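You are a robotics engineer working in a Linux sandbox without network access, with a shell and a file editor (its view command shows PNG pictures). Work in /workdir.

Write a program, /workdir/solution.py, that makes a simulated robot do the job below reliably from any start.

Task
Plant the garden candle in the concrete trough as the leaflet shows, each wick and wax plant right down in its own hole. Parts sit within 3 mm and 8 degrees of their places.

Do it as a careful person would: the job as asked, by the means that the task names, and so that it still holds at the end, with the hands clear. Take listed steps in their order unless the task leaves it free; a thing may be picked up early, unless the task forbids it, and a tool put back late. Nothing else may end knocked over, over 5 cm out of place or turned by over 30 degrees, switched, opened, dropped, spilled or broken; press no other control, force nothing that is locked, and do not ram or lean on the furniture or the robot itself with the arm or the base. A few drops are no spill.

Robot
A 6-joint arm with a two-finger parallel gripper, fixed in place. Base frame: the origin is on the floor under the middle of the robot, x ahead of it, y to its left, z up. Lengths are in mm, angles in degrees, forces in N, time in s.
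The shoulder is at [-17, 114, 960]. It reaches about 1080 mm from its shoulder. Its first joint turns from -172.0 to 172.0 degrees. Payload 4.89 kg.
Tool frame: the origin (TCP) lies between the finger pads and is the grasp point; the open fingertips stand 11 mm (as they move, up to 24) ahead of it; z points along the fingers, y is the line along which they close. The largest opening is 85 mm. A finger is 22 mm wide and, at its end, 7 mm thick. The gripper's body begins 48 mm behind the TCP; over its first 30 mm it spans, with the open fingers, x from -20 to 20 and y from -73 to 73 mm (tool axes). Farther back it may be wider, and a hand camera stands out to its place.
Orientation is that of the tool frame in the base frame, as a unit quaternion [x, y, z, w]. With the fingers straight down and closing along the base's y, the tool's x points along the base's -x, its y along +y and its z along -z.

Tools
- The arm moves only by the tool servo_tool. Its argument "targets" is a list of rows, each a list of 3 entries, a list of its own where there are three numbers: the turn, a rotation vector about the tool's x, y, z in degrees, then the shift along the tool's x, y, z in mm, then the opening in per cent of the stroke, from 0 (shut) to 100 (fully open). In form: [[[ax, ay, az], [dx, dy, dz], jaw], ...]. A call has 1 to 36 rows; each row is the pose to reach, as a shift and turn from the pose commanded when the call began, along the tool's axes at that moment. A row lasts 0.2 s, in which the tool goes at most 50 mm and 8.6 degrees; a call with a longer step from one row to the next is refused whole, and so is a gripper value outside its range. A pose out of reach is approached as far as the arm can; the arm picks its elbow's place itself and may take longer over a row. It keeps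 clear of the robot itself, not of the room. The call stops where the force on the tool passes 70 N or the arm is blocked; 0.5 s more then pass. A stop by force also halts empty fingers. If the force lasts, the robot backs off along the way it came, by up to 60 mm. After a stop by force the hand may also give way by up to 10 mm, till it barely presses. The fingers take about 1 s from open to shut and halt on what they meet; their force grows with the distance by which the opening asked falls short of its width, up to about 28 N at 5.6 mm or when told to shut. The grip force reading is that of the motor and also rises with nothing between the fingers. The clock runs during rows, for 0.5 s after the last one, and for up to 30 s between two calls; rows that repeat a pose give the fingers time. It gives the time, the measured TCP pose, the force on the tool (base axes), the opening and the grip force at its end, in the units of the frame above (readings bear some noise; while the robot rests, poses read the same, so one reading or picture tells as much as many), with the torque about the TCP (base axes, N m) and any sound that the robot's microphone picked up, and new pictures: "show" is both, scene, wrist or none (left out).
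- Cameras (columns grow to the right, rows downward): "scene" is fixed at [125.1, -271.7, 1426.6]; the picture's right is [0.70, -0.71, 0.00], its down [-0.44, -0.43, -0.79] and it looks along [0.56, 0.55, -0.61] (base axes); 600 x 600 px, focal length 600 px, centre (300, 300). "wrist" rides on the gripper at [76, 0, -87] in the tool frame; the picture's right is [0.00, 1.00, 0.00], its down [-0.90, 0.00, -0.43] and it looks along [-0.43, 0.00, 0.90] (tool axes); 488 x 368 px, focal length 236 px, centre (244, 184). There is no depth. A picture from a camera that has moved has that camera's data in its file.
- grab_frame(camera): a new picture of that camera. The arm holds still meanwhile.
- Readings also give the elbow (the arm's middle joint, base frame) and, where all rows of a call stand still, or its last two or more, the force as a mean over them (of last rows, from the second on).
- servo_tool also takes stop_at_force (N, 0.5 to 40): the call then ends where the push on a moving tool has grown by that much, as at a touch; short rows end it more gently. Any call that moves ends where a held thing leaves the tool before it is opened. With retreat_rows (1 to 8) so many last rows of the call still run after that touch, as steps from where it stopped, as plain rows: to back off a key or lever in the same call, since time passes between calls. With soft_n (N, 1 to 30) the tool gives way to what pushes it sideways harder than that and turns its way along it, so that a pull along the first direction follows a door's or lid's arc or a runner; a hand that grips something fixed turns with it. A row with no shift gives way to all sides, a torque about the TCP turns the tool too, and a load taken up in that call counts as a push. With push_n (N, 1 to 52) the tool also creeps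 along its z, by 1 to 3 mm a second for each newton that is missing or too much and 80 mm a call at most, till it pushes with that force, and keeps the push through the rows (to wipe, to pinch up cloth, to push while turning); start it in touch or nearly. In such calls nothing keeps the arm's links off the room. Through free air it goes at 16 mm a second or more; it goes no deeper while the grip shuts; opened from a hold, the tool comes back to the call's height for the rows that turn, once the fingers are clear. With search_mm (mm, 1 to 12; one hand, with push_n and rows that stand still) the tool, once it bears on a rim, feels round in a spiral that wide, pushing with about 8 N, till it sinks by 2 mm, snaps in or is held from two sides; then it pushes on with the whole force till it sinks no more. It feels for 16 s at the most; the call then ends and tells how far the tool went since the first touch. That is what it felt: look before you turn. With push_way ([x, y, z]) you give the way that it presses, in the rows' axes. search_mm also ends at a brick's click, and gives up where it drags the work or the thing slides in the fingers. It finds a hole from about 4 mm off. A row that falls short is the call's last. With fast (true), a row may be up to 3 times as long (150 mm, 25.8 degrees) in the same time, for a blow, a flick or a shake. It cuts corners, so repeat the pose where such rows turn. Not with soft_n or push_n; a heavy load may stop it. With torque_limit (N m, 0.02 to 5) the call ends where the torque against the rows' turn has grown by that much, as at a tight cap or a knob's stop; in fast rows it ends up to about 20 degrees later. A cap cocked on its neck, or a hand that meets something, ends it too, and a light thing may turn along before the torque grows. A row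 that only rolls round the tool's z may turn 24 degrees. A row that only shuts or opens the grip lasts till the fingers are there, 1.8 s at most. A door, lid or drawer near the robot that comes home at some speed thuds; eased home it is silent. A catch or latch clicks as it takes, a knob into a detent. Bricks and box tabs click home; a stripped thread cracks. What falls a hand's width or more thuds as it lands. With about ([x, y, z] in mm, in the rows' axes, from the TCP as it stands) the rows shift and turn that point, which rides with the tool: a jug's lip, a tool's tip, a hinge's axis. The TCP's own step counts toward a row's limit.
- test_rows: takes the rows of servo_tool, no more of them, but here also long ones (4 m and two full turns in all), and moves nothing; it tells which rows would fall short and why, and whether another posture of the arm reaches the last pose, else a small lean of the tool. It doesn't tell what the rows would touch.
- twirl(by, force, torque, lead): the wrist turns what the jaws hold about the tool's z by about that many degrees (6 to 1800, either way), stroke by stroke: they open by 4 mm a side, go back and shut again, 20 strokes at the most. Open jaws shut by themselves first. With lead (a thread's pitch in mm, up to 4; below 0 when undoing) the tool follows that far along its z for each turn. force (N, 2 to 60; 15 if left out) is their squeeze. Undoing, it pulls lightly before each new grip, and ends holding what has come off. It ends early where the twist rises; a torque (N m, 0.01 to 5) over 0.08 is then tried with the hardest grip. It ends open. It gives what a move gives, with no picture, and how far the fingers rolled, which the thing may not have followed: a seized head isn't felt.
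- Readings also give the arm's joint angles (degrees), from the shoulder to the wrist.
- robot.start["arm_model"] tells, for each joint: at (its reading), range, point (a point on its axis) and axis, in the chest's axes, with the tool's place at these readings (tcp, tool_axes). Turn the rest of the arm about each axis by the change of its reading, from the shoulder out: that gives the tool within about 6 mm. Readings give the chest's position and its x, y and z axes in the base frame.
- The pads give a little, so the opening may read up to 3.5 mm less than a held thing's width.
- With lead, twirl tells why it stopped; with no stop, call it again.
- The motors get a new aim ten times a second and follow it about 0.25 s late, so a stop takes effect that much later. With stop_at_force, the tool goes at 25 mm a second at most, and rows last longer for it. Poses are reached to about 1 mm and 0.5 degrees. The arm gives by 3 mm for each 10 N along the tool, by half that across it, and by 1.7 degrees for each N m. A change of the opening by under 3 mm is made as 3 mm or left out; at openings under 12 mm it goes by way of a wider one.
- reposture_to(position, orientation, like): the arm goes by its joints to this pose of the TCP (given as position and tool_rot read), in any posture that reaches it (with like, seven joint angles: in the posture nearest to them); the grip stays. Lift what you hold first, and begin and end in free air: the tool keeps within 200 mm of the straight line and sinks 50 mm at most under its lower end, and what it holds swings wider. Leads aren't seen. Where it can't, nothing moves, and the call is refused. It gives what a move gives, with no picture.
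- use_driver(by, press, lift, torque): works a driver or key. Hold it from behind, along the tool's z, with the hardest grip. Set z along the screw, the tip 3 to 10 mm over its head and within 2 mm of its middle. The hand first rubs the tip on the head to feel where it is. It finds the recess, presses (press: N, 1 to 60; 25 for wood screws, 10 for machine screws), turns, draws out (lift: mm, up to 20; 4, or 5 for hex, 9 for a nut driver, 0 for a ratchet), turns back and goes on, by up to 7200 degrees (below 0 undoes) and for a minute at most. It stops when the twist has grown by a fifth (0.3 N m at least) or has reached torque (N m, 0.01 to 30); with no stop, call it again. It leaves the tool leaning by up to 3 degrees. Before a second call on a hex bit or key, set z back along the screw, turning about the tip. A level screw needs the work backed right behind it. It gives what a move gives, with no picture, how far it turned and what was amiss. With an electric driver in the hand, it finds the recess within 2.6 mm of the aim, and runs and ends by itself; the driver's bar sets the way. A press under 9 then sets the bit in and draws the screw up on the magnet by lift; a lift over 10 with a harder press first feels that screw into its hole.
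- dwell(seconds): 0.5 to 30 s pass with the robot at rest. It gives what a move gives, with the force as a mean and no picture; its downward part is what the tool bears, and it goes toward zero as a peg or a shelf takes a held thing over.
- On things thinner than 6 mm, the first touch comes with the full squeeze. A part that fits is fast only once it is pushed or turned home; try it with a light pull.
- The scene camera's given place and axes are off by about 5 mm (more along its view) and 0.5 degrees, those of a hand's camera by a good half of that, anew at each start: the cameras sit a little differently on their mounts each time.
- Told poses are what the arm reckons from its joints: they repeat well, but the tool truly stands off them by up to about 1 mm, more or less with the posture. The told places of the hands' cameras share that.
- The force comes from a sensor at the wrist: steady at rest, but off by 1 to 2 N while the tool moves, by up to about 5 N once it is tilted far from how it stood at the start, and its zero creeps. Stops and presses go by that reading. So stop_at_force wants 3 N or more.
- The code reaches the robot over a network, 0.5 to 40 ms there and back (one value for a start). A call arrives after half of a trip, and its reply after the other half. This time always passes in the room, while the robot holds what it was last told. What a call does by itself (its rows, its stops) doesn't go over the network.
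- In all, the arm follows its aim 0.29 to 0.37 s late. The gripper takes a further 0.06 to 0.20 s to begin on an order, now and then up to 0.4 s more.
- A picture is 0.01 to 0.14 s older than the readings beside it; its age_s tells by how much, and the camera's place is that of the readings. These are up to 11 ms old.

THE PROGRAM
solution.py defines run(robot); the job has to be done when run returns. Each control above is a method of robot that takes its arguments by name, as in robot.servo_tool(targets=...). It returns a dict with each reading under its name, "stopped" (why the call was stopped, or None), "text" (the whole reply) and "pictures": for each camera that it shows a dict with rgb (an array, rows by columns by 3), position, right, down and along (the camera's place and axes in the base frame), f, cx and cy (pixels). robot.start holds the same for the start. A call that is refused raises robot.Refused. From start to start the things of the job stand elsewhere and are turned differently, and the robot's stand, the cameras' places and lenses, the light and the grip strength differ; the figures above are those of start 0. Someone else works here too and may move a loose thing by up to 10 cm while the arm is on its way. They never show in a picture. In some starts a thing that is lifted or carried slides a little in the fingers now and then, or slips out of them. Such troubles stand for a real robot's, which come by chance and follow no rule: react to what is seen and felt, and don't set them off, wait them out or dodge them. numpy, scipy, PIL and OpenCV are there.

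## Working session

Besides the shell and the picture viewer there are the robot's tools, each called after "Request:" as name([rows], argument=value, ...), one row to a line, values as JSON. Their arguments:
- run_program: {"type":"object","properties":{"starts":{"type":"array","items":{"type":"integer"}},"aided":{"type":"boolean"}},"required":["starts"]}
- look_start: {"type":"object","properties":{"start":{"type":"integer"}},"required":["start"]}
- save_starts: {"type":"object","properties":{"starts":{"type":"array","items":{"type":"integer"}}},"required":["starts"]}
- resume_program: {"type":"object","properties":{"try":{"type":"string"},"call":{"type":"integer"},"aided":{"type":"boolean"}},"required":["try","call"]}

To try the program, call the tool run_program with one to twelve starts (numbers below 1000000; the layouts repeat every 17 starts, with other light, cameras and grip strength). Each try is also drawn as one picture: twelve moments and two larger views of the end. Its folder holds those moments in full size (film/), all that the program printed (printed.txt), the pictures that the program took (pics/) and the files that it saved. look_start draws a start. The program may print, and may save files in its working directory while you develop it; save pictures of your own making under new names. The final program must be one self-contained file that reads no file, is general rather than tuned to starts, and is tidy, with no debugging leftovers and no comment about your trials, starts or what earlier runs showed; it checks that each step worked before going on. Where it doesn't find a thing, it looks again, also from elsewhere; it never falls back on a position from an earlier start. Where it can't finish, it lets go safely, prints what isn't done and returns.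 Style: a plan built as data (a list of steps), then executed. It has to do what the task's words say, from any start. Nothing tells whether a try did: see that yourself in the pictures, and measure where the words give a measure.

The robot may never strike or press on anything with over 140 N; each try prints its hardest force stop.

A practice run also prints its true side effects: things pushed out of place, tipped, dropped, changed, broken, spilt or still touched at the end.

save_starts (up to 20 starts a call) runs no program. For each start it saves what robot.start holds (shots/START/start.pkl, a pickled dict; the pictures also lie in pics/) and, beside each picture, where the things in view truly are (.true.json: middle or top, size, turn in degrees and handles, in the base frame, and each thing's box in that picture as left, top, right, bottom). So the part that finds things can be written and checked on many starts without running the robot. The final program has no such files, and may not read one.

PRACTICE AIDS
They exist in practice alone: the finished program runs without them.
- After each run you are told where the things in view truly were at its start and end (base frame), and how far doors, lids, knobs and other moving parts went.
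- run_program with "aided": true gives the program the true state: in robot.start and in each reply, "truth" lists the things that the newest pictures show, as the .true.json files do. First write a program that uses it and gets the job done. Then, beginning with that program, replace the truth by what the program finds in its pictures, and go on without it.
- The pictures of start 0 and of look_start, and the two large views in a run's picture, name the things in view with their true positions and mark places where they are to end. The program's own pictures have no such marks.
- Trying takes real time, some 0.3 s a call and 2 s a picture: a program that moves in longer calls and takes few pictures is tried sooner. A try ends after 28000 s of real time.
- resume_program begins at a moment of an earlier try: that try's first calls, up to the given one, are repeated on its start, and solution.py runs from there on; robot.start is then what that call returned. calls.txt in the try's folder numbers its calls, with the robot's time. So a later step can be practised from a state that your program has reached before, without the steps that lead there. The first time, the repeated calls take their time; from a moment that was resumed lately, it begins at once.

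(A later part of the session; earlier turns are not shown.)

```bash
cd /workdir && cat dev/p0_head.py dev/p1_geom.py dev/p3_arm.py dev/p2_view.py
```

```text
import functools
import itertools

import cv2
import numpy as np
from scipy.optimize import least_squares
from scipy.spatial.transform import Rotation


# ---------------------------------------------------------------- geometry

UP = np.array([0.0, 0.0, 1.0])


def unit(v):
    v = np.asarray(v, float)
    return v / np.maximum(np.linalg.norm(v, axis=-1, keepdims=True), 1e-9)


def turn(axis, degrees):
    """Rotation matrices about a unit axis, for one angle or an array of them."""
    vectors = np.radians(np.asarray(degrees, float))[..., None] * np.asarray(axis, float)
    flat = Rotation.from_rotvec(vectors.reshape(-1, 3)).as_matrix()
    return flat.reshape(vectors.shape[:-1] + (3, 3))


def heading(azimuth, tilt=90.0):
    """Unit vectors that lean from the vertical by tilt, toward azimuth."""
    a, t = np.broadcast_arrays(np.radians(azimuth), np.radians(tilt))
    return np.stack([np.sin(t) * np.cos(a), np.sin(t) * np.sin(a), np.cos(t)], -1)


def angle_between(a, b):
    return np.degrees(np.arccos(np.clip(np.sum(unit(a) * unit(b), -1), -1, 1)))


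def frame_about(axis):
    """A frame whose z is axis and whose y is level."""
    y = np.cross(UP, axis)
    y = unit(y) if np.linalg.norm(y) > 1e-6 else np.array([0.0, 1.0, 0.0])
    return np.stack([np.cross(y, axis), y, axis], 1)


def swing(a, b):
    """The smallest rotation that takes direction a to direction b."""
    return turn(unit(np.cross(a, b)), angle_between(a, b))


class Kinematics:
    """The arm in its elbow-up posture; all methods take arrays of poses."""

    LOW = np.array([-168.0, -92.0, 12.0, -62.0, 18.0, -171.0])
    HIGH = np.array([168.0, 109.0, 150.0, 269.0, 162.0, 171.0])

    def __init__(self, start):
        model = start["arm_model"]
        point, axis = np.array(model["point"]), np.array(model["axis"])
        side = axis[1]
        flat = point - np.outer((point - point[0]) @ side, side)
        self.base = point[0] + np.array(start["chest position"])
        self.upper = np.linalg.norm(flat[3] - flat[0])
        self.fore = np.linalg.norm(flat[4] - flat[3])
        self.offset = (point[5] - point[0]) @ side
        self.wrist = abs((point[6] - point[5]) @ axis[5])
        self.hand = abs((np.array(model["tcp"]) - point[5]) @ axis[6])

    def inverse(self, p, R):
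        """Joint angles; not finite where the pose is out of reach."""
        x, z = R[..., 0], R[..., 2]
        w = p - self.hand * z - self.base
        with np.errstate(invalid="ignore"):
            q1 = np.degrees(np.arctan2(w[..., 1], w[..., 0])
                            - np.arcsin(self.offset / np.hypot(w[..., 0], w[..., 1])))
            out, side = heading(q1), heading(q1 + 90)
            u = unit(np.cross(z, side))
            v = w - self.wrist * u
            r, h = np.sum(v * out, -1), v[..., 2]
            q3 = np.arccos((r * r + h * h - self.upper ** 2 - self.fore ** 2)
                           / (2 * self.upper * self.fore))
        q2 = np.arctan2(r, h) - np.arctan2(self.fore * np.sin(q3), self.upper + self.fore * np.cos(q3))
        q4 = q2 + q3 + np.arctan2(u[..., 2], np.sum(u * out, -1))
        q5 = np.arccos(np.clip(np.sum(z * side, -1), -1, 1))
        q6 = np.arctan2(-np.sum(x * np.cross(z, u), -1), -np.sum(x * u, -1))
        return np.concatenate([q1[..., None], np.degrees(np.stack([q2, q3, q4, q5, q6], -1))], -1)

    def allowed(self, q):
        with np.errstate(invalid="ignore"):
            return np.all((q >= self.LOW) & (q <= self.HIGH), -1)

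    def links(self, q):
        """Elbow, end of the forearm, the wrist's two directions and its middle."""
        q1, q2, q3, q4 = np.moveaxis(q[..., :4], -1, 0)
        side = heading(q1 + 90)
        elbow = self.base + self.upper * heading(q1, q2)
        end = elbow + self.fore * heading(q1, q2 + q3)
        u = heading(q1, q2 + q3 - q4 + 90)
        return elbow, end, side, u, end + self.offset * side + self.wrist * u

    def forward(self, q):
        _, _, side, u, middle = self.links(q)
        q5, q6 = np.radians(q[..., 4:5]), np.radians(q[..., 5:6])
        z = np.sin(q5) * np.cross(side, u) + np.cos(q5) * side
        x = -u * np.cos(q6) - np.cross(z, u) * np.sin(q6)
        return middle + self.hand * z, np.stack([x, np.cross(z, x), z], -1)

    def balls(self, q):
        """Centres and radii of balls that cover the forearm and the wrist."""
        elbow, end, side, u, middle = self.links(q)
        centres = [middle - k * u for k in (25, 55, 85, 118)]
        centres += [end + k * side for k in (-15, 20, 60, 100)]
        centres += [end + k * (elbow - end) for k in (0.1, 0.2, 0.32, 0.45, 0.6, 0.8)]
        return np.stack(centres, -2), np.array([46.0] * 8 + [48.0] * 6)


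CAMERA_AT = np.array([76.0, 0.0, -87.0])
CAMERA_SLANT = 25.4
STROKE = 85.0


def fingertip(opening):
    """How far the fingertips stand ahead of the TCP at this opening."""
    return np.sqrt(57.5 ** 2 - (opening / 2 - 5.6) ** 2) - 33.0


@functools.lru_cache(maxsize=None)
def hand_balls(opening):
    """Rows x, y, z, radius (tool frame) of balls that cover the hand."""
    half, tip = opening / 2, fingertip(opening)
    finger = [(x, half + 3.5, tip - z, 3.7) for x in (-7.5, -2.5, 2.5, 7.5)
              for z in (3.5, 8.5, 14, 20, 27, 34)]
    finger += [(x, half + y, tip - 0.7, 0.7) for x in (-10.3, -5, 0, 5, 10.3) for y in (0.7, 6.3)]
    finger += [(x, half + 8.5, tip - z, 4.5) for x in (-3.8, 3.8) for z in (10, 16, 22, 29, 36)]
    knuckle = np.array([half + 25.5, tip - 51])
    crank = np.array([min(63.0, 53 + 0.3 * opening), -66 - 0.26 * opening])
    hinge = np.array([half + 7.5, tip - 44.5])
    for k in np.linspace(0, 1, 5):
        finger += [(x, *(knuckle + k * (crank - knuckle)), 7.5) for x in (-7, 7)]
        finger += [(x, *(hinge + k * (np.array([13.2, -77.5]) - hinge)), 7.5) for x in (-13, 13)]
    finger += [(x, *(knuckle + hinge) / 2, 7.5) for x in (-7, 7)]
    finger += [(0, 24, -80, 21), (0, 11, -64, 18)]
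    balls = finger + [(x, -y, z, r) for x, y, z, r in finger]
    balls += [(28 * np.cos(a), 28 * np.sin(a), -110, 11) for a in np.arange(12) * np.pi / 6]
    balls += [(0, 0, z, 41) for z in (-135, -160, -185, -210, -240, -262)]
    balls += [(x, y, z, 8) for x, z in ((84, -90), (90, -101), (72, -96), (77, -108)) for y in (-7, 7)]
    balls += [(x, y, z, 8) for x, z in ((-49, -90), (-49, -115), (-37, -90)) for y in (-9, 9)]
    balls += [(50, 0, -116, 10), (62, 0, -110, 10)]
    return np.array(balls, float)


class Box:
    def __init__(self, centre, R, half):
        self.centre, self.R, self.half = np.array(centre, float), R, np.array(half, float)
        self.bounds = self.centre + np.outer([-1, 1], np.abs(R) @ self.half)

    def distance(self, points):
        d = np.abs((points - self.centre) @ self.R) - self.half
        return np.linalg.norm(np.maximum(d, 0), axis=-1) + np.minimum(d.max(-1), 0)

    def entry(self, origin, rays):
        """How far each ray runs before it meets the box (inf where it misses)."""
        o, d = (origin - self.centre) @ self.R, rays @ self.R
        d = np.where(np.abs(d) < 1e-9, 1e-9, d)
        a, b = (-self.half - o) / d, (self.half - o) / d
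        near, far = np.minimum(a, b).max(-1), np.maximum(a, b).min(-1)
        return np.where((near < far) & (far > 0), near, np.inf)


# ---------------------------------------------------------------- the arm

class Trouble(Exception):
    """A step did not come out as planned."""


class Arm:
    """Moves the tool through poses given in the base frame."""

    def __init__(self, robot):
        self.robot = robot
        self.kin = Kinematics(robot.start)
        self.opening = min(STROKE, robot.start["width"])
        self.note(robot.start)

    def note(self, reply):
        self.reply = reply
        self.p = np.array(reply["position"], float)
        self.R = Rotation.from_quat(reply["tool_rot"]).as_matrix()
        self.q = np.delete(np.array(reply["joint angles"], float), 2)
        self.width = reply["width"]
        self.force = np.array(reply["ft_force"], float)
        return reply

    def send(self, poses, **options):
        jaw = float(np.clip(100 * self.opening / STROKE, 0, 100))
        rows = [[Rotation.from_matrix(self.R.T @ R).as_rotvec(degrees=True).tolist(),
                 (self.R.T @ (p - self.p)).tolist(), jaw] for p, R in poses]
        return self.note(self.robot.servo_tool(targets=rows, **options))

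    def follow(self, poses, show=False, **options):
        """Runs through close-spaced poses; false if the robot stopped on the way."""
        poses = poses + poses[-1:] * show
        while poses:
            count = 1
            while count < min(len(poses), 36) and (poses[count][1] * self.R).sum() > -0.85:
                count += 1
            now, poses = poses[:count], poses[count:]
            if self.send(now, **options, **({"show": "wrist"} if show and not poses else {}))["stopped"]:
                return False
        return True

    def push(self, newtons, rows, **options):
        """Presses straight down."""
        self.send([(self.p, self.R)] * rows, push_n=newtons, push_way=(-UP @ self.R).tolist(), **options)

    def line(self, p, R=None, step=25.0):
        """Poses on the straight way to p and R."""
        R = self.R if R is None else R
        vector = Rotation.from_matrix(self.R.T @ R).as_rotvec()
        count = int(max(np.linalg.norm(p - self.p) / step, np.degrees(np.linalg.norm(vector)) / 6)) + 1
        return [(self.p + k * (p - self.p), self.R @ Rotation.from_rotvec(k * vector).as_matrix())
                for k in np.arange(1, count + 1) / count]

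    def sweep(self, corners, pace=1.0):
        """Poses along straight lines in joint space, slower at the corners."""
        poses = []
        for a, b in zip(corners, corners[1:]):
            p, R = self.kin.forward(np.linspace(a, b, 41))
            shifts = np.linalg.norm(np.diff(p, axis=0), axis=1) / 44
            turns = Rotation.from_matrix(R[:-1].transpose(0, 2, 1) @ R[1:]).magnitude() / np.radians(7.8)
            cost = np.concatenate([[0], np.cumsum(np.maximum(shifts, turns) / pace + 1e-6)])
            count = int(cost[-1] + 1) + 1
            marks = np.cumsum(np.r_[0.5, np.ones(count - 2), 0.5])
            share = np.interp(marks / marks[-1] * cost[-1], cost, np.linspace(0, 1, 41))
            poses += list(zip(*self.kin.forward(a + share[:, None] * (b - a))))
        return poses

    def grip(self, opening, show=False):
        self.opening = opening
        self.follow([(self.p, self.R)], show)


# ---------------------------------------------------------------- pictures

TABLE = 740.0

# Hue, half-width of hue, least and most saturation, with the table top as grey.
COLOURS = {
    "paper": (40, 45, 0.038, 0.115), "wax": (42, 25, 0.095, 0.235), "stem": (42, 40, 0.06, 0.26),
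    "wood": (37, 7, 0.22, 0.5), "blue": (218, 15, 0.25, 1), "rose": (342, 24, 0.12, 0.4),
    "brown": (23, 7.5, 0.36, 0.68), "dark green": (130, 16, 0.2, 1), "light green": (98, 15, 0.25, 1),
    "purple": (273, 28, 0.2, 1), "orange": (22, 10, 0.55, 1), "pink": (342, 17, 0.22, 1),
    "teal": (175, 20, 0.25, 1), "yellow": (47, 9, 0.5, 1),
}
PLANT_COLOURS = ("dark green", "light green", "purple", "orange", "pink", "teal", "yellow")


class Camera:
    """What has been learnt about the hand's camera: its colour cast and its seat."""

    def __init__(self):
        self.gains = np.ones(3, "f4")
        self.mount = np.zeros(6)

    def balance(self, views):
        """Takes the commonest pale colour at table height as grey."""
        x, y = np.meshgrid(np.arange(560, 900, 8), np.arange(-150, 690, 8))
        points = np.stack([x, y, np.full(x.shape, TABLE)], -1)
        found = []
        for view in views:
            rgb, seen = view.sample(cv2.blur(view.rgb, (5, 5)), points)
            low, high = rgb.min(-1), rgb.max(-1)
            found.append(rgb[(seen > 0.9) & (low > 0.75 * high) & (high > 60) & (high < 240)])
        ratios = np.concatenate(found)
        ratios = ratios / ratios[:, 1:2]
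        grey = np.percentile(ratios, [[30], [50], [70]], axis=0)[:, 0].diagonal()
        for _ in range(5):
            grey = ratios[np.linalg.norm(ratios - grey, axis=1) < 0.025].mean(0)
        self.gains = (1 / grey).astype("f4")


class View:
    """One picture of the hand's camera."""

    def __init__(self, reply, camera):
        picture = reply["pictures"]["wrist"]
        self.camera, self.time = camera, reply["clock"]
        self.posture = np.delete(reply["joint angles"], 2)
        self.rgb = picture["rgb"].astype("f4")
        self.f, self.middle = picture["f"], np.array([picture["cx"], picture["cy"]]) - 0.5
        self.told_at = np.array(picture["position"], float)
        self.told_axes = np.stack([picture["right"], picture["down"], picture["along"]], 1)
        self.seat(np.zeros(6))
        self.free = self.beside_hand(reply)
        self.seat(camera.mount)
        self.layers = {}

    def seat(self, mount):
        self.at = self.told_at + self.told_axes @ mount[:3]
        self.axes = self.told_axes @ Rotation.from_rotvec(mount[3:], degrees=True).as_matrix()

    def beside_hand(self, reply):
        """1 where the picture shows something other than the hand."""
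        balls = hand_balls(round(min(reply["width"], STROKE)))
        R = Rotation.from_quat(reply["tool_rot"]).as_matrix()
        pixels, depths = self.project(reply["position"] + balls[:, :3] @ R.T)
        free = np.ones(self.rgb.shape[:2], "f4")
        for pixel, depth, radius in zip(pixels, depths, balls[:, 3]):
            if depth > 30:
                cv2.circle(free, tuple(int(c) for c in pixel), int((radius + 3) * self.f / depth), 0, -1)
        return free

    def project(self, points):
        local = (points - self.at) @ self.axes
        depth = np.maximum(local[..., 2], 1.0)
        return self.middle + self.f * local[..., :2] / depth[..., None], depth

    def rays(self, pixels):
        flat = (np.asarray(pixels, float) - self.middle) / self.f
        return unit(flat @ self.axes[:, :2].T + self.axes[:, 2])

    def sample(self, image, points):
        """An image's values at a 2D array of points, and whether each point is in view."""
        pixels = np.clip(self.project(points)[0], -9, 9999).astype("f4")
        return [cv2.remap(source, pixels, None, cv2.INTER_LINEAR) for source in (image, self.free)]

    def hsv(self):
        return cv2.cvtColor(cv2.GaussianBlur(self.rgb, (0, 0), 0.7) * self.camera.gains, cv2.COLOR_RGB2HSV)

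    def layer(self, *colours):
        """1 where the picture has one of these colours."""
        if colours not in self.layers:
            hue, saturation, value = np.moveaxis(self.hsv, -1, 0)
            mask = np.zeros(hue.shape, bool)
            for colour in colours:
                middle, half, least, most = COLOURS[colour]
                mask |= ((np.abs((hue - middle + 180) % 360 - 180) < half) & (value > 22)
                         & (saturation > least) & (saturation <= most))
                if colour in ("paper", "wax", "stem"):
                    mask |= (self.rgb[..., :2].min(-1) > 251) & (saturation < most)
            self.layers[colours] = mask
        return self.layers[colours].astype("f4")
```

```bash
cd /workdir && cat dev/p4_fix.py dev/p5_part.py
```

```text
# ---------------------------------------------------------------- things that stand about

class Fixture:
    """A thing of known size with a rectangular face of one colour.

    top is the height of that face. Seen from outside a side, the colour ends at height near.
    """

    YAWS = np.arange(0, 180, 6)
    OPEN_BACK = False

    def __init__(self, name, colour, size, top, near=TABLE):
        self.name, self.colour, self.top, self.near = name, colour, top, near
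        self.half = np.array(size) / 2
        self.pose = None

    def place(self, local, pose=None):
        """From the thing's own frame to the base frame."""
        x, y, yaw = self.pose if pose is None else pose
        return np.asarray(local, float) @ turn(UP, yaw).T + [x, y, 0]

    def block(self, centre, half):
        return Box(self.place(centre), turn(UP, self.pose[2]), half)

    def solids(self):
        return [self.block([0, 0, (TABLE + self.top) / 2], [*self.half, (self.top - TABLE) / 2])]

    def outline(self, eye):
        """Points on the face's border as seen from eye, and the way outward (own frame)."""
        points, normals = [], []
        for k, sign in itertools.product((0, 1), (-1, 1)):
            normal, along = sign * np.eye(3)[k], np.eye(3)[1 - k]
            z = self.near if eye @ normal > self.half[k] else self.top
            for t in np.linspace(-0.85, 0.85, int(self.half[1 - k] / 7)):
                points.append(normal * self.half[k] + t * self.half[1 - k] * along + z * UP)
                normals.append(normal)
        return np.array(points), np.array(normals)

    def guesses(self, views, low, high, count):
        """Poses at which a rectangle of the thing's size fits the colour best."""
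        cell = 4.0
        x, y = np.meshgrid(np.arange(low[0], high[0], cell), np.arange(low[1], high[1], cell))
        points = np.stack([x, y, np.full(x.shape, self.top)], -1)
        total, weight = np.zeros((2,) + x.shape, "f4")
        for view in views:
            value, seen = view.sample(view.layer(self.colour), points)
            seen *= 1 - view.sample(view.layer(*self.hidden_by()), points)[0]
            total += seen * (2 * value - 1)
            weight += seen
        vote = total / np.maximum(weight, 1)
        reach = int(np.linalg.norm(self.half + 16) / cell)
        offsets = np.stack(np.meshgrid(*[cell * np.arange(-reach, reach + 1)] * 2), -1)
        scores = []
        for yaw in self.YAWS:
            local = offsets @ turn(UP, yaw)[:2, :2]
            out = (np.abs(local) - self.half).max(-1)
            inside, ring = out < 0, (out > 2) & (out < 14)
            if self.OPEN_BACK:
                ring &= local[..., 1] < self.half[1]
            kernel = (inside / inside.sum() - ring / ring.sum()).astype("f4") / 2
            scores.append(cv2.filter2D(vote, -1, kernel, borderType=cv2.BORDER_CONSTANT))
        best, yaws = np.max(scores, 0), self.YAWS[np.argmax(scores, 0)]
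        for _ in range(count):
            k = np.unravel_index(best.argmax(), best.shape)
            if best[k] < 0.2:
                return
            yield np.array([x[k], y[k], yaws[k]], float)
            best[np.hypot(x - x[k], y - y[k]) < 0.8 * self.half.max()] = 0

    def hidden_by(self):
        return PLANT_COLOURS if self.colour in ("wax", "wood") else ()

    def edges(self, views, pose, span, screens):
        """Points on the border, the way outward and how far out the colour really ends."""
        steps = np.linspace(-span, span, 25)
        rows, looked = [], 0
        for view in views:
            R = turn(UP, pose[2])
            points, normals = self.outline((view.at - [*pose[:2], 0]) @ R)
            points, normals = self.place(points, pose), normals @ R.T
            lines = points[:, None] + steps[:, None] * normals[:, None]
            value, seen = view.sample(view.layer(self.colour), lines)
            seen = (seen - view.sample(view.layer(*self.hidden_by()), lines)[0]).min(1) > 0.9
            rays, ranges = unit(points - view.at), np.linalg.norm(points - view.at, axis=1)
            seen &= (rays[:, 2] < -0.45) & (ranges < 650)
            for screen in screens:
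                seen &= screen.entry(view.at, rays) > ranges
            good = seen & (value[:, :3].mean(1) > 0.8) & (value[:, -3:].mean(1) < 0.2)
            rows.append(np.c_[points, normals, span * (2 * value.mean(1) - 1)][good])
            looked += seen.sum()
        return np.concatenate(rows), looked

    def refine(self, views, pose, others):
        """The pose that fits the edges, at how many points they fit, and how many were looked at."""
        screens = [solid for other in others if other is not self for solid in other.solids()]
        for span in (14, 10, 7):
            rows, looked = self.edges(views, pose, span, screens)
            arms, normals, offsets = rows[:, :2] - pose[:2], rows[:, 3:5], rows[:, 6]
            A = np.c_[normals, np.radians(arms[:, 0] * normals[:, 1] - arms[:, 1] * normals[:, 0])]
            fit = least_squares(lambda d: np.r_[A @ d - offsets, 0.3 * d], np.zeros(3), loss="soft_l1")
            pose = pose + fit.x
        return pose, np.sum(np.abs(fit.fun[:-3]) < 3.5), looked

    def locate(self, views, low, high, others):
        """Searches a region for the thing, beside the others; false if it isn't there."""
        taken = [solid for other in others if other is not self for solid in other.solids()]
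        found = []
        for guess in self.guesses(views, low, high, 8):
            if all(solid.distance(np.r_[guess[:2], TABLE + 10]) > 10 for solid in taken):
                pose, count, looked = self.refine(views, guess, others)
                if count > max(0.35 * looked, 12):
                    found.append((count ** 2 / looked, pose))
        if found:
            self.pose = max(found, key=lambda item: item[0])[1]
        return bool(found)


class Leaflet(Fixture):
    """A card that leans back; it is found by the blank strip along its foot."""

    YAWS = np.arange(-135, -44, 3)
    OPEN_BACK = True
    HEIGHT = 292.0
    LEAN = turn([1.0, 0, 0], -25)

    def __init__(self, name):
        super().__init__(name, "paper", (420, 28), TABLE)

    def on_face(self, x, up, behind=0.0):
        return np.array([0, -self.half[1], TABLE]) + self.LEAN @ [x, behind, up]

    def outline(self, eye):
        points = [self.on_face(x, 0) for x in np.linspace(-200, 200, 21)]
        normals = [(0, -1, 0)] * len(points)
        for side, up in itertools.product((-1, 1), range(20, 200, 20)):
            points.append(self.on_face(side * self.half[0], up))
            normals.append((side, 0, 0))
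        return np.array(points), np.array(normals, float)

    def solids(self):
        centre = self.place(self.on_face(0, self.HEIGHT / 2, 30))
        return [Box(centre, turn(UP, self.pose[2]) @ self.LEAN, [self.half[0] + 3, 33, self.HEIGHT / 2 + 5])]


class Trough(Fixture):
    """The concrete trough. Its own x runs to the right as seen from the label, which is at -y."""

    WAX = 781.0
    RIM = 786.0

    def __init__(self, holes):
        super().__init__("trough", "wax", (238, 108), self.WAX, self.RIM)
        self.holes = np.array([(x, y, self.WAX) for x, y in holes])

    def solids(self):
        mid = (TABLE + self.RIM) / 2
        body = self.block([0, 0, (TABLE + self.WAX) / 2], [125, 60, (self.WAX - TABLE) / 2])
        return ([body] + [self.block([0, y, mid], [125, 3, mid - TABLE]) for y in (-57, 57)]
                + [self.block([x, 0, mid], [3, 60, mid - TABLE]) for x in (-122, 122)])

    def hole(self, spot):
        return self.place([*spot, self.WAX])

    @staticmethod
    def dark_disc(view, point):
        """The middle of the empty hole that a view shows near point, or None."""
        if angle_between(view.at - point, UP) > 52:
            return None
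        u, v = np.meshgrid(*[np.arange(-18, 18.1, 0.4)] * 2)
        points = point + np.stack([u, v, 0 * u], -1)
        grey, seen = view.sample(view.rgb.mean(-1), points)
        wax = view.sample(view.layer("wax"), points)[0] * seen
        ground = cv2.morphologyEx(grey, cv2.MORPH_CLOSE, cv2.getStructuringElement(cv2.MORPH_ELLIPSE, (35, 35)))
        dark = np.clip((0.8 - grey / np.maximum(ground, 1)) / 0.25, 0, 1)
        middle = np.zeros(2)
        for radius in (10, 8, 6.5, 6.5):
            away = np.hypot(u - middle[0], v - middle[1])
            weight = dark * (away < radius)
            if weight.sum() < 60:
                return None
            middle = np.array([(weight * u).sum(), (weight * v).sum()]) / weight.sum()
        ring = (away > 7) & (away < 9)
        width = 0.8 * np.sqrt(weight.sum() / np.pi)
        if 6.5 < width < 10.5 and wax[ring].mean() > 0.85 and dark[ring].mean() < 0.05:
            return point + [*middle, 0]
        return None

    def sightings(self, views, pose):
        """Rows of view, hole (own frame) and where that view shows it."""
        found = [(view, hole, self.dark_disc(view, self.place(hole, pose)))
                 for view in views for hole in self.holes]
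        return [row for row in found if row[2] is not None]

    def locate(self, views, low, high, others):
        before = self.pose
        if not super().locate(views, low, high, others):
            return False
        both = [self.pose, self.pose + [0, 0, 180]]
        if before is None:
            self.pose = max(both, key=lambda pose: len(self.sightings(views, pose)))
        else:
            self.pose = max(both, key=lambda pose: np.cos(np.radians(pose[2] - before[2])))
        return True

    def settle(self, views):
        """Corrects the pose by the empty holes; tells how many were seen."""
        rows = self.sightings(views, self.pose)
        if rows:
            holes, seen = np.array([row[1] for row in rows]), np.array([row[2] for row in rows])
            start = self.pose

            def misfit(pose):
                return np.r_[(self.place(holes, pose) - seen)[:, :2].ravel(), (pose - start) * [0.02, 0.02, 0.5]]

            self.pose = least_squares(misfit, start, loss="soft_l1", f_scale=0.4).x
        return len(rows)

    def calibrate(self, views, camera):
        """Finds how the camera sits on its mount from the holes; tells the misfit in pixels."""
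        for _ in range(3):
            rows = [(view, hole, view.project(point)[0]) for view, hole, point in self.sightings(views, self.pose)]
            if len(rows) < 12:
                return np.inf

            def misfit(x):
                for view in views:
                    view.seat(x[:6])
                errors = [view.project(self.place(hole, x[6:]))[0] - pixel for view, hole, pixel in rows]
                return np.r_[np.ravel(errors), x[:3] / 8, x[3:6] / 1.2]

            x = least_squares(misfit, np.r_[camera.mount, self.pose], loss="soft_l1", f_scale=0.4).x
            error = np.sqrt(np.mean(misfit(x) ** 2))
            camera.mount, self.pose = x[:6], x[6:]
        return error


def table_edges(views):
    """The x of the table's front edge, where grey begins, and the y of its dark left edge."""
    x, y = np.meshgrid(np.arange(280.0, 1000, 2), np.arange(0.0, 950, 2))
    points = np.stack([x, y, np.full(x.shape, TABLE)], -1)
    grey, count, groove, grooves = np.zeros((4,) + x.shape)
    for view in views:
        pale, seen = view.sample((view.hsv[..., 1] < 0.07).astype("f4"), points)
        grey += pale * seen
        count += seen
        light = np.log(view.sample(view.hsv[..., 2], points)[0] + 5)
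        whole = np.minimum(np.roll(seen, 10, 0), np.roll(seen, -10, 0)) * pale > 0.9
        groove += whole * (np.minimum(np.roll(light, 10, 0), np.roll(light, -10, 0)) - light)
        grooves += whole
    near = y[:, 0] < 650
    share = grey[near].sum(0) / np.maximum(count[near].sum(0), 1)
    front = x[0, np.argmax(np.convolve(share, [1] * 10 + [-1] * 10, "same")[15:-15]) + 15]
    top = (x[0] > front + 20) & (x[0] < front + 420)
    depth = groove[:, top].sum(1) / (grooves[:, top].sum(1) + 100)
    return front, y[np.argmax(depth * (y[:, 0] > 600)), 0]


# ---------------------------------------------------------------- wicks and wax plants

STEM, STEM_RADIUS = 13.0, 3.8
AROUND = heading(np.arange(0, 360, 22.5))


class Shape:
    """A body of revolution, given as (height above the foot, radius) rows."""

    def __init__(self, rows):
        self.rows = np.array(rows, float)
        self.points = np.concatenate([radius * AROUND + z * UP for z, radius in self.rows])
        self.radius, self.top = self.rows[:, 1].max(), self.rows[-1, 0]
        corners = np.vstack([[self.rows[0, 0], 0], self.rows, [self.top, 0]])
        self.normals = unit(np.diff(corners, axis=0) @ [[0, 1], [-1, 0]])
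        self.offsets = np.sum(self.normals * corners[1:], 1)

    def distance(self, local):
        """For points given as (height, distance from the axis)."""
        return (local @ self.normals.T - self.offsets).max(-1)


def scaled(rows, radius):
    return Shape([(z, share * radius) for z, share in rows])


class Kind:
    """outline is what a picture shows and hull what a finger meets. grips are the heights at which
    the sides are straight, rests the tilts at which it lies still, depth how far it enters its hole."""

    def __init__(self, radius, outline, hull, grips, rests, depth=STEM):
        self.outline, self.hull = scaled(outline, radius), scaled(hull, radius)
        self.width = 2 * radius - 0.7
        self.grips, self.rests, self.depth = grips, rests, depth


def rosette(radius):
    return Kind(radius, [(13.2, 0.77), (25, 0.92), (31, 0.78), (40.3, 0.33)],
                [(13, 0.82), (19, 1), (27, 1), (39, 0.38)], [23], [48, 90, 135])


BLOOM = Kind(17, [(13.3, 0.78), (26, 0.87), (32, 0.63), (39, 0.2)],
             [(13, 0.82), (19, 1), (27, 1), (39, 0.38)], [23], [62, 90, 131])
ROUND = Kind(17, [(14, 0.78), (21, 0.96), (36, 0.93), (45, 0.45)],
             [(13, 0.78), (20, 1), (33, 1), (48, 0.38)], [27], [90, 121])
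TALL = Kind(12, [(14, 0.78), (21, 0.87), (65.5, 0.85), (69, 0.53)],
            [(13, 0.85), (19, 1), (62, 1), (71, 0.45)], [38, 52], [90])
WICK = Kind(4, [(0, 0.85), (52, 0.85)], [(0, 1), (52, 1)], [37, 28], [90], depth=15)


class Part:
    """A wick or a plant. foot is the end that goes into the hole; axis points away from it."""

    STALK = Shape([(0, STEM_RADIUS), (STEM, STEM_RADIUS)])

    def __init__(self, name, colour, kind, spot):
        self.name, self.colour, self.kind, self.spot = name, colour, kind, spot
        self.outline, self.hull = kind.outline, kind.hull
        self.has_stem = self.hull.rows[0, 0] > 0
        self.points = np.concatenate([self.hull.points, self.STALK.points])
        heights = np.linspace(self.outline.rows[0, 0], self.outline.top)
        self.middle = np.average(heights, weights=np.interp(heights, *self.outline.rows.T) ** 2)
        self.reach = self.hull.top / 2 + 10
        self.foot = self.axis = None
        self.planted = False

    @property
    def centre(self):
        return self.foot + self.middle * self.axis

    @property
    def bounds(self):
        ends = self.foot + np.outer([0, self.hull.top], self.axis)
        return np.array([ends.min(0) - self.hull.radius, ends.max(0) + self.hull.radius])

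    def lowest(self, axis):
        """How far the part reaches below its foot when it points along axis."""
        z, radius = np.vstack([self.hull.rows, self.STALK.rows]).T
        return np.max(radius * np.hypot(*axis[:2]) - z * axis[2])

    def distance(self, points):
        along = (points - self.foot) @ self.axis
        across = np.linalg.norm(points - self.foot - along[..., None] * self.axis, axis=-1)
        local = np.stack([along, across], -1)
        return np.minimum(self.hull.distance(local), self.STALK.distance(local))

    def guesses(self, views, solids, decoys, region):
        """Places where several views agree on a spot of the part's colour and size, best first."""
        spots, points = [], []
        for view in views:
            size = self.outline.radius * view.f * -view.axes[2, 2] / (view.at[2] - TABLE - 20)
            layer = view.layer(self.colour) * view.free
            spot = cv2.GaussianBlur(layer, (0, 0), 0.45 * size) - 1.2 * cv2.GaussianBlur(layer, (0, 0), 1.6 * size)
            spots.append(spot)
            peaks = np.argwhere((spot > 0.15) & (spot >= cv2.dilate(spot, np.ones((5, 5)))))
            rays = view.rays(peaks[:, ::-1])
            rays = rays[rays[:, 2] < -0.3]
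            for z in np.arange(TABLE + min(self.outline.radius, 11), TABLE + 85, 3):
                points.append(view.at + rays * (z - view.at[2]) / rays[:, 2:])
        points = np.concatenate(points)
        points = points[np.all((points[:, :2] > region[0] + 5) & (points[:, :2] < region[1]), 1)][:30000]
        if not len(points):
            return
        total, count = np.zeros((2, len(points)))
        for view, spot in zip(views, spots):
            value, seen = (a[0] for a in view.sample(spot, points[None]))
            rays, ranges = unit(points - view.at), np.linalg.norm(points - view.at, axis=1)
            for solid in solids:
                seen *= solid.entry(view.at, rays) > ranges
            for decoy in decoys:
                value *= np.where(np.isfinite(decoy.entry(view.at, rays)), 0.3, 1)
            total += seen * (np.maximum(value, 0) - 0.1)
            count += seen
        scores = total / (count + 0.7) - 0.0006 * (points[:, 2] - TABLE)
        while scores.max() > 0.03:
            best = points[scores.argmax()]
            yield best
            scores[np.linalg.norm(points - best, axis=1) < 30] = 0


class Sighting:
    """Cut-outs of several views round a part, to compare with its outline."""

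    CELLS = 52
    WAYS = np.radians(np.arange(0, 360, 15))

    def __init__(self, part, views, centre, axis, solids, decoys):
        self.part = part
        self.cell = 2 * part.reach / self.CELLS + 0.2
        fine = (np.arange(2 * self.CELLS) - self.CELLS + 0.5) * self.cell / 2
        fine = np.stack(np.meshgrid(fine, fine), -1).astype("f4")
        self.grid = self.shrink(fine)
        rows = [self.cut(view, fine, centre, axis, solids, decoys) for view in views]
        self.eyes, self.frames, self.body, self.stem, self.weight, self.plain = map(np.array, zip(*rows))
        self.ranges = np.linalg.norm(self.eyes - centre, axis=1)

    def shrink(self, image):
        small = cv2.resize(image, (self.CELLS, self.CELLS), interpolation=cv2.INTER_AREA)
        return small.reshape(self.CELLS ** 2, *image.shape[2:])

    def cut(self, view, fine, centre, axis, solids, decoys):
        part = self.part
        frame = frame_about(unit(centre - view.at))
        points = centre + fine @ frame[:, :2].T
        body, seen = view.sample(view.layer(part.colour), points)
        others = np.maximum(view.sample(view.layer(*PLANT_COLOURS), points)[0] - body, 0)
        pale = view.sample(view.layer("stem"), points)[0]
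        pale = cv2.morphologyEx(pale, cv2.MORPH_OPEN, np.ones((4, 4)))
        body, weight = self.shrink(body), self.shrink(seen * (1 - others))
        rays = unit(centre + self.grid @ frame[:, :2].T - view.at)
        depth = np.linalg.norm(centre - view.at)
        if axis is not None:
            slant, toward = rays @ axis, centre - view.at
            along = (rays @ toward * slant - toward @ axis) / np.maximum(1 - slant ** 2, 0.02)
            depth = rays @ toward + slant * np.clip(along, -part.middle, part.outline.top - part.middle)
        plain = np.ones(len(rays))
        for solid in solids:
            entry = solid.entry(view.at, rays)
            weight = weight * (entry > depth - 2)
            plain *= ~np.isfinite(entry) | (solid.bounds[1, 2] < TABLE + 30)
        for decoy in decoys:
            weight = weight * (1 - body * np.isfinite(decoy.entry(view.at, rays)))
        return view.at, frame, body, self.shrink(pale), weight, plain

    def cover(self, shape, foot, axis):
        """How far each cell of each cut-out is covered by the shape."""
        points = foot + np.concatenate([np.outer([0, shape.top], axis), shape.points @ frame_about(axis).T])
        local = (points - self.eyes[:, None]) @ self.frames
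        flat = (self.ranges[:, None, None] * local[..., :2] / local[..., 2:]).astype("f4")
        run = flat[:, 1] - flat[:, 0]
        angles = np.arctan2(run[:, 1], run[:, 0])[:, None] + self.WAYS
        ways = np.stack([np.cos(angles), np.sin(angles)], -1).astype("f4")
        support = (ways @ flat[:, 2:].transpose(0, 2, 1)).max(-1, keepdims=True)
        outside = (ways @ self.grid.T - support).max(1)
        return np.clip(0.5 - outside / (1.6 * self.cell), 0, 1)

    def draw(self, centre, axis):
        foot = centre - self.part.middle * axis
        body = self.cover(self.part.outline, foot, axis)
        if not self.part.has_stem:
            return body, 0 * body
        stem = self.cover(Part.STALK, foot, axis)
        facing = unit(self.eyes - foot - STEM * axis) @ axis
        front = np.clip(0.5 - facing / 0.1, 0, 1)[:, None]
        return body * (1 - front * stem), stem * (1 - (1 - front) * body)

    def misfit(self, centre, axis):
        body, stem = self.draw(centre, axis)
        pale = np.maximum(self.plain, body) * self.part.has_stem
        return np.concatenate([(body - self.body) * self.weight, (stem - self.stem) * self.weight * pale], 1).ravel()

    def overlaps(self, centre, axis):
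        """For each view, how well outline and colour agree (0 to 1), and how much of the outline is seen."""
        body = self.draw(centre, axis)[0]
        near = self.cover(Shape(self.part.outline.rows + [0, 5]), centre - self.part.middle * axis, axis)
        both = (np.minimum(body, self.body) * self.weight).sum(1)
        either = (np.maximum(body, self.body * near) * self.weight).sum(1)
        return both / (either + 1), (body * self.weight).sum(1) / (body.sum(1) + 1)

    def fit(self, centre, axis, turning=True):
        """The nearest pose that fits best, and its cost."""
        frame = frame_about(axis)
        stiffness = np.array([0.03] * 3 + [0.02 if turning else 99] * 2)

        def pose(x):
            return centre + x[:3], unit(frame @ [x[3] / 25, x[4] / 25, 1])

        def misfit(x):
            middle, way = pose(x)
            gap = middle[2] - self.part.middle * way[2] - self.part.lowest(way) - TABLE
            return np.r_[self.misfit(middle, way), stiffness * x, 1.5 * min(gap, 0)]

        x, errors = np.zeros(5), misfit(np.zeros(5))
        for _ in range(14):
            J = np.stack([misfit(x + d) - errors for d in 0.4 * np.eye(5)], 1) / 0.4
            step = -np.linalg.solve(J.T @ J, J.T @ errors)
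            tries = [(x + k * step, misfit(x + k * step)) for k in (1, 2.5, 6)]
            better, new = min(tries, key=lambda item: item[1] @ item[1])
            if new @ new > errors @ errors - 0.02:
                break
            x, errors = better, new
        return *pose(x), errors @ errors

    def search(self, centre):
        """The pose that fits best, whichever way the part points."""
        centre = self.fit(centre, UP, turning=False)[0]
        k = np.arange(140)
        axes = heading(137.508 * k, np.degrees(np.arccos(1 - (2 * k + 1) / len(k))))
        axes = axes if self.part.has_stem else axes[:len(k) // 2]
        costs = np.array([np.sum(self.misfit(centre, axis) ** 2) for axis in axes])
        fits = []
        for _ in range(5):
            axis = axes[costs.argmin()]
            fits.append(self.fit(centre, axis))
            costs[angle_between(axes, axis) < 40] = np.inf
        leaning, upright = min(fits, key=lambda fit: fit[2]), self.fit(centre, UP, turning=False)
        return upright if upright[2] < 1.12 * leaning[2] or leaning[1][2] > 0.97 else leaning
```

```bash
cd /workdir && cat dev/p6_scene.py
```

```text
# ---------------------------------------------------------------- the scene

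class Scene:
    """Where everything is, as far as the pictures have shown it."""

    DEEP, LONG = 700.0, 1500.0
    ENOUGH = 30.0

    def __init__(self, parts):
        self.parts = parts
        self.trough = Trough([part.spot for part in parts])
        self.sought = [
            self.trough, Leaflet("leaflet"), Leaflet("leaflet"),
            Fixture("board", "wood", (112, 176), TABLE + 20), Fixture("board", "wood", (112, 176), TABLE + 20),
            Fixture("blue box", "blue", (165, 48), TABLE + 26), Fixture("pink box", "rose", (105, 52), TABLE + 34),
            Fixture("white box", "paper", (125, 44), TABLE + 40)]
        self.front = self.left = None

    @property
    def fixtures(self):
        return [fixture for fixture in self.sought if fixture.pose is not None]

    @property
    def region(self):
        return np.array([[self.front, self.left - self.LONG], [self.front + self.DEEP, self.left]])

    def solids(self):
        return [solid for fixture in self.fixtures for solid in fixture.solids()]

    def decoys(self, part):
        """Things on which the part's colour is printed."""
        return [solid for fixture in self.fixtures for solid in fixture.solids()
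                if fixture.name == "leaflet" or (fixture.colour, part.colour) == ("rose", "pink")]

    def map_fixtures(self, views):
        self.front, self.left = table_edges(views)
        for fixture in self.sought:
            if fixture.pose is None:
                fixture.locate(views, *self.region, self.fixtures)

    def seat(self, part):
        """Where the part's foot belongs."""
        return self.trough.hole(part.spot) - part.kind.depth * UP

    def carry_along(self):
        for part in self.parts:
            if part.planted:
                part.foot, part.axis = self.seat(part), UP

    def moved(self, views):
        """Fixtures whose edges aren't where they were. Those that are well seen are corrected."""
        doubtful = []
        for fixture in self.fixtures:
            pose, count, looked = fixture.refine(views, fixture.pose, self.fixtures)
            if looked > 25 and count < 0.25 * looked:
                doubtful.append(fixture)
            elif count > 40 and fixture is not self.trough:
                fixture.pose = pose
        return doubtful

    def sighting(self, part, views, centre, axis):
        return Sighting(part, views, centre, axis, self.solids(), self.decoys(part))

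    def shows(self, view, part, foot, axis):
        """How well a view agrees with the part in this pose; None where it would be hidden."""
        centre = foot + part.middle * axis
        overlap, seen = self.sighting(part, [view], centre, axis).overlaps(centre, axis)
        return overlap[0] if seen[0] > 0.3 else None

    def refit(self, part, views, centre, axis):
        """A pose near the given one, and how well each view that sees it agrees."""
        sighting = self.sighting(part, views, centre, axis)
        centre, axis, _ = sighting.fit(centre, axis, turning=axis[2] < 1)
        overlap, seen = sighting.overlaps(centre, axis)
        if axis[2] > 0.99:
            axis = UP
        foot = centre - part.middle * axis
        gap = foot[2] - part.lowest(axis) - TABLE
        return foot - (gap if gap < 3 else 0) * UP, axis, overlap[seen > 0.3]

    def find(self, part, views, near=None, agreeing=np.min):
        """Sets the part's pose from these views; false if they don't show it."""
        twins = [other.centre for other in self.parts
                 if other is not part and other.colour == part.colour and other.foot is not None]
        guesses = part.guesses(views, self.solids(), self.decoys(part), self.region)
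        guesses = itertools.chain([] if near is None else [near], itertools.islice(guesses, 10))
        found = []
        for guess in guesses:
            seeing = [view for view in views if view.sample(view.free, guess[None, None])[1].item() > 0.5]
            seeing = sorted(seeing, key=lambda view: np.linalg.norm(view.at - guess))[:4]
            if not seeing or any(np.linalg.norm(guess - twin) < 25 for twin in twins):
                continue
            centre, axis, _ = self.sighting(part, seeing, guess, None).search(guess)
            foot, axis, overlaps = self.refit(part, seeing, centre, axis)
            if len(overlaps) and all(np.linalg.norm(centre - twin) > 15 for twin in twins):
                found.append((agreeing(overlaps) - 0.1 / len(overlaps), foot, axis))
                if found[-1][0] > 0.62 or (guess is near and found[-1][0] > 0.55):
                    break
        quality, foot, axis = max(found, key=lambda item: item[0], default=(0, None, None))
        if quality > (0.55 if agreeing is np.min else 0.4):
            part.foot, part.axis = foot, axis
            return True
        return False

    def gaps(self, centres, radii, without=()):
        """The free room round each set of balls. Fingers may come closer to flat tops than to the rest."""
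        x, y, z = np.moveaxis(centres, -1, 0)
        room = np.minimum(np.minimum(z - TABLE + 2, self.left - 4 - y), self.front + self.DEEP - x)
        room = np.minimum(room - radii, self.ENOUGH).ravel()
        points, radii = centres.reshape(-1, 3), np.broadcast_to(radii, x.shape).ravel()
        reach = radii + self.ENOUGH
        parts = [part for part in self.parts if part.foot is not None and part not in without]
        for k, thing in enumerate(self.solids() + parts):
            low, high = thing.bounds
            near = np.flatnonzero(points[:, 2] - reach < high[2])
            for i in (0, 1):
                near = near[np.abs(points[near, i] - (low[i] + high[i]) / 2) < reach[near] + (high[i] - low[i]) / 2]
            wax = 2 * (k == 0) * (points[near, 2] > high[2])
            room[near] = np.minimum(room[near], thing.distance(points[near]) - radii[near] + wax)
        return room.reshape(x.shape).min(-1)


# ---------------------------------------------------------------- planning

DOWN = np.diag([-1.0, 1.0, -1.0])
LEANS = np.arange(-112.5, 113, 7.5)
SPINS = np.arange(0, 360, 15.0)

# Where on the pad a part is gripped (behind the fingertip, off its middle) and how much that is disliked.
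PAD_SPOTS = [(11, 0, 0), (7.5, 0, 3), (5.5, 0, 6), (5.5, 4, 9), (5.5, -4, 9)]
CORNER_SPOTS = [(2.6, 0, 15), (2.2, 8.5, 25), (2.2, -8.5, 25)]


class Holds:
    """Ways to hold a part, with the fingers closing across its axis. Lean 0 holds it from above."""

    def __init__(self, part):
        spots = PAD_SPOTS + (CORNER_SPOTS if part.kind is WICK else [])
        rows = [(lean, height, *spot[:2], spot[2] + 3 * k) for lean in LEANS for spot in spots
                for k, height in enumerate(part.kind.grips)]
        lean, self.height, depth, side, self.cost = np.array(rows).T
        self.R = DOWN @ turn([0, 1.0, 0], lean)
        self.point = np.stack([side, 0 * side, fingertip(part.kind.width) - depth], 1)

    def tool(self, k, spin, foot, axis):
        """The tool's pose for hold k, turned by spin about the part's axis."""
        R = frame_about(axis) @ turn(UP, spin) @ self.R[k]
        return foot + self.height[k][..., None] * axis - (R @ self.point[k][..., None])[..., 0], R


class Move:
    """One way to take a part and put it somewhere: into its hole, or down on the table at rest."""

    def __init__(self, holds, k, opening, pick_spin, put_spin, rest=None):
        self.holds, self.k, self.opening = holds, k, opening
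        self.pick_spin, self.put_spin, self.rest = pick_spin, put_spin, rest

    def pick(self, foot, axis):
        return self.holds.tool(self.k, self.pick_spin, foot, axis)

    def put(self, foot, axis):
        return self.holds.tool(self.k, self.put_spin, foot, axis)


class Planner:
    BACK, LIFT, LET_GO = 45.0, 35.0, 8.0
    PACE = np.array([1, 1, 1, 0.45, 0.45, 0.2])

    def __init__(self, arm, scene):
        self.arm, self.kin, self.scene = arm, arm.kin, scene
        self.load = np.zeros((0, 3))
        self.shunned = []

    def room(self, q, opening, without=(), load=None):
        """The free room round hand, wrist and load in each posture."""
        load = self.load if load is None else load
        hand = hand_balls(round(opening))
        p, R = self.kin.forward(q)
        local = np.concatenate([hand[:, :3], load])
        links, link_radii = self.kin.balls(q)
        centres = np.concatenate([p[:, None] + local @ R.transpose(0, 2, 1), links], 1)
        radii = np.r_[hand[:, 3] + 2 * (hand[:, 2] < -40), np.zeros(len(load)), link_radii + 7]
        return self.scene.gaps(centres.astype("f4"), radii.astype("f4"), without)

    def effort(self, q):
        """Dislike of postures that are far away, near a limit or have given trouble."""
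        cost = 0.03 * np.abs((q - self.arm.q) * self.PACE).sum(1)
        cost += 0.6 * np.maximum(15 - np.minimum(q - self.kin.LOW, self.kin.HIGH - q), 0).sum(1)
        for bad in self.shunned:
            cost += 60 * np.exp(-np.abs(q - bad).max(1) / 25)
        return cost

    def rate(self, p, R, stages, without, least):
        """The cost of each pose. Stages are (way back along the tool, way up, opening) from it."""
        tilt = angle_between(R[:, :, 2], -UP)
        live = np.flatnonzero(tilt < 85)
        room = np.full(len(p), np.inf)
        for back, up, opening in stages:
            q = self.kin.inverse(p[live] - back * R[live, :, 2] + up * UP, R[live])
            reached = self.kin.allowed(q)
            live, q = live[reached], q[reached]
            room[live] = np.minimum(room[live], self.room(q, opening, without, np.zeros((0, 3))))
            live = live[room[live] > least]
        cost = np.full(len(p), np.inf)
        cost[live] = (self.effort(self.kin.inverse(p[live], R[live])) + (tilt[live] / 10) ** 2
                      + 1.2 * np.maximum(7 - room[live], 0) ** 2)
        return cost

    def best_spins(self, holds, wanted, spins, foot, axis, stages, part, least):
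        """For each hold, the lowest cost of using it on a part in this pose, and the spin for that."""
        k = np.repeat(np.flatnonzero(wanted), len(spins))
        p, R = holds.tool(k, np.resize(spins, len(k)), foot, axis)
        cost = np.full((len(wanted), len(spins)), np.inf)
        cost[wanted] = self.rate(p, R, stages, [part], least).reshape(-1, len(spins))
        return cost.min(1), spins[cost.argmin(1)]

    def ways_down(self, part):
        width = part.kind.width
        loose = width + self.LET_GO
        return [(0, 0, loose), (0, 0, width), (0, 14, width), (0, self.LIFT, width), (18, 0, loose), (self.BACK, 0, loose)]

    def free_places(self, count):
        """Bare places on the table, well within reach."""
        scene = self.scene
        x, y = np.meshgrid(np.arange(scene.front + 70, 850, 15), scene.trough.pose[1] + np.arange(-360, 361, 15))
        points = np.stack([x.ravel(), y.ravel(), np.full(x.size, TABLE + 15)], 1)
        things = scene.solids() + [part for part in scene.parts if part.foot is not None]
        room = np.min([thing.distance(points) for thing in things] + [scene.left - 100 - points[:, 1]], 0)
        out = np.linalg.norm(points[:, :2] - self.kin.base[:2], axis=1)
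        scores = np.minimum(room, 110) - 0.15 * np.abs(out - 560) - 0.03 * np.linalg.norm(points - self.arm.p, axis=1)
        scores[room < 45] = -np.inf
        for _ in range(count):
            if np.isfinite(scores.max()):
                best = points[scores.argmax()]
                yield best * [1, 1, 0] + TABLE * UP
                scores[np.linalg.norm(points - best, axis=1) < 90] = -np.inf

    def rests(self, part, holds, wanted, tilt):
        """Each way to lay the part down at this tilt: its pose, and cost and spin for each hold."""
        for place in self.free_places(3):
            bearing = np.degrees(np.arctan2(place[1], place[0]))
            for azimuth in bearing + np.array([60, 90, 120, -60, -90, -120]):
                axis = heading(azimuth, tilt)
                foot = place - part.middle * axis * [1, 1, 0] + part.lowest(axis) * UP
                yield (foot, axis), *self.best_spins(holds, wanted, np.array([0.0, 180.0]), foot, axis,
                                                     self.ways_down(part), part, 2.0)

    def move(self, part):
        """The best way to bring the part into its hole, or else into a better pose."""
        holds, width = Holds(part), part.kind.width
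        everything = np.ones(len(holds.cost), bool)
        tilt = angle_between(part.axis, UP)
        moves = []
        for spare, least, worry in ((14, 2.0, 0), (8, 1.5, 20), (6, -1.0, 80)):
            stages = [(0, 0, width + spare), (0, 0, width), (15, 0, width + spare), (30, 0, width + spare),
                      (self.BACK, 0, width + spare), (0, 15, width), (0, self.LIFT, width)]
            picks, spins = self.best_spins(holds, everything, SPINS, part.foot, part.axis, stages, part, least)
            picks = picks + holds.cost + worry
            wanted = np.isfinite(picks)
            puts = [(None, 0, *self.best_spins(holds, wanted, SPINS, self.scene.seat(part), UP,
                                               self.ways_down(part), part, 1.0))]
            if wanted.any() and (picks + puts[0][2]).min() > 70:
                puts += [(rest, 50 + 0.6 * lying + 80 * (lying > tilt - 15), costs, put_spins)
                         for lying in part.kind.rests for rest, costs, put_spins in self.rests(part, holds, wanted, lying)]
            for rest, detour, costs, put_spins in puts:
                k = np.argmin(picks + costs)
                moves.append((picks[k] + costs[k] + detour, Move(holds, k, width + spare, spins[k], put_spins[k], rest)))
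            cost, move = min(moves, key=lambda item: item[0])
            if cost < worry + 130:
                break
        if not np.isfinite(cost):
            raise Trouble("the fingers can't get at it")
        return move

    def viewpoint(self, point, earlier, distance, slants, beside=None):
        """A posture from which the camera sees the point from a new side."""
        azimuth, slant, roll, way = (a.ravel() for a in np.meshgrid(
            np.arange(0, 360, 30), slants, np.arange(0, 360, 30), distance * np.array([1, 1.25, 1.6])))
        out = heading(azimuth, slant)
        side = heading(azimuth + 90)
        frames = np.stack([np.cross(side, -out), side, -out], -1)
        R = frames @ turn(UP, roll) @ turn([0, 1.0, 0], CAMERA_SLANT - 9)
        eyes = point + way[:, None] * out
        q = self.kin.inverse(eyes - R @ CAMERA_AT, R)
        good = self.kin.allowed(q)
        q, out, way = q[good], out[good], way[good]
        cost = self.effort(q) + 25 * (way / distance - 1) + 0.1 * angle_between(R[good, :, 2], -UP)
        if beside is not None:
            cost += 0.15 * np.abs((q - beside) * self.PACE).sum(1)
        for view in earlier:
            cost += 0.8 * np.maximum(65 - angle_between(out, view.at - point), 0)
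        for solid in self.scene.solids():
            for z in (2, -8):
                if solid.distance(point + z * UP) > 0.5:
                    cost += 30 * np.isfinite(solid.entry(point + z * UP, out))
        cost[self.room(q, self.arm.opening) < 18] = np.inf
        if not np.isfinite(cost).any():
            raise Trouble("there is no place from which to look")
        return q[cost.argmin()]

    def raised(self, q, height):
        """The posture with the shoulder raised till the tool is at this height, its direction kept."""
        options = q - np.outer(np.arange(0, 50), [0, 1, 0, 1, 0, 0])
        options = options[self.kin.allowed(options) | (np.arange(50) == 0)]
        return options[np.abs(self.kin.forward(options)[0][:, 2] - height).argmin()]

    def route(self, goal, without=()):
        """Corners of a free way in joint space."""
        start, routes = self.arm.q, []
        for height in (None, 830, 870, 910, 960, 1020, 1100, 1200):
            corners = [start] + ([self.raised(q, height) for q in (start, goal)] if height else []) + [goal]
            corners = [start] + [b for a, b in zip(corners, corners[1:]) if np.abs(a - b).max() > 0.01]
            q = np.concatenate([start[None]] + [np.linspace(a, b, int(np.abs((b - a) * self.PACE).max() * 1.5) + 2)
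                                                for a, b in zip(corners, corners[1:])])
            room = self.room(q, self.arm.opening, without)
            run = np.cumsum(np.r_[0, np.abs(np.diff(q, axis=0) * self.PACE).max(1)])
            needed = np.minimum(np.minimum(room[0] - 1 + 1.5 * run, room[-1] - 1 + 1.5 * (run[-1] - run)), 20)
            routes.append(((room - needed).min(), corners))
            if routes[-1][0] >= 0:
                break
        shortfall, corners = max(routes, key=lambda item: item[0])
        if shortfall < -12:
            self.shunned.append(goal)
            raise Trouble("the way is blocked")
        return corners
```

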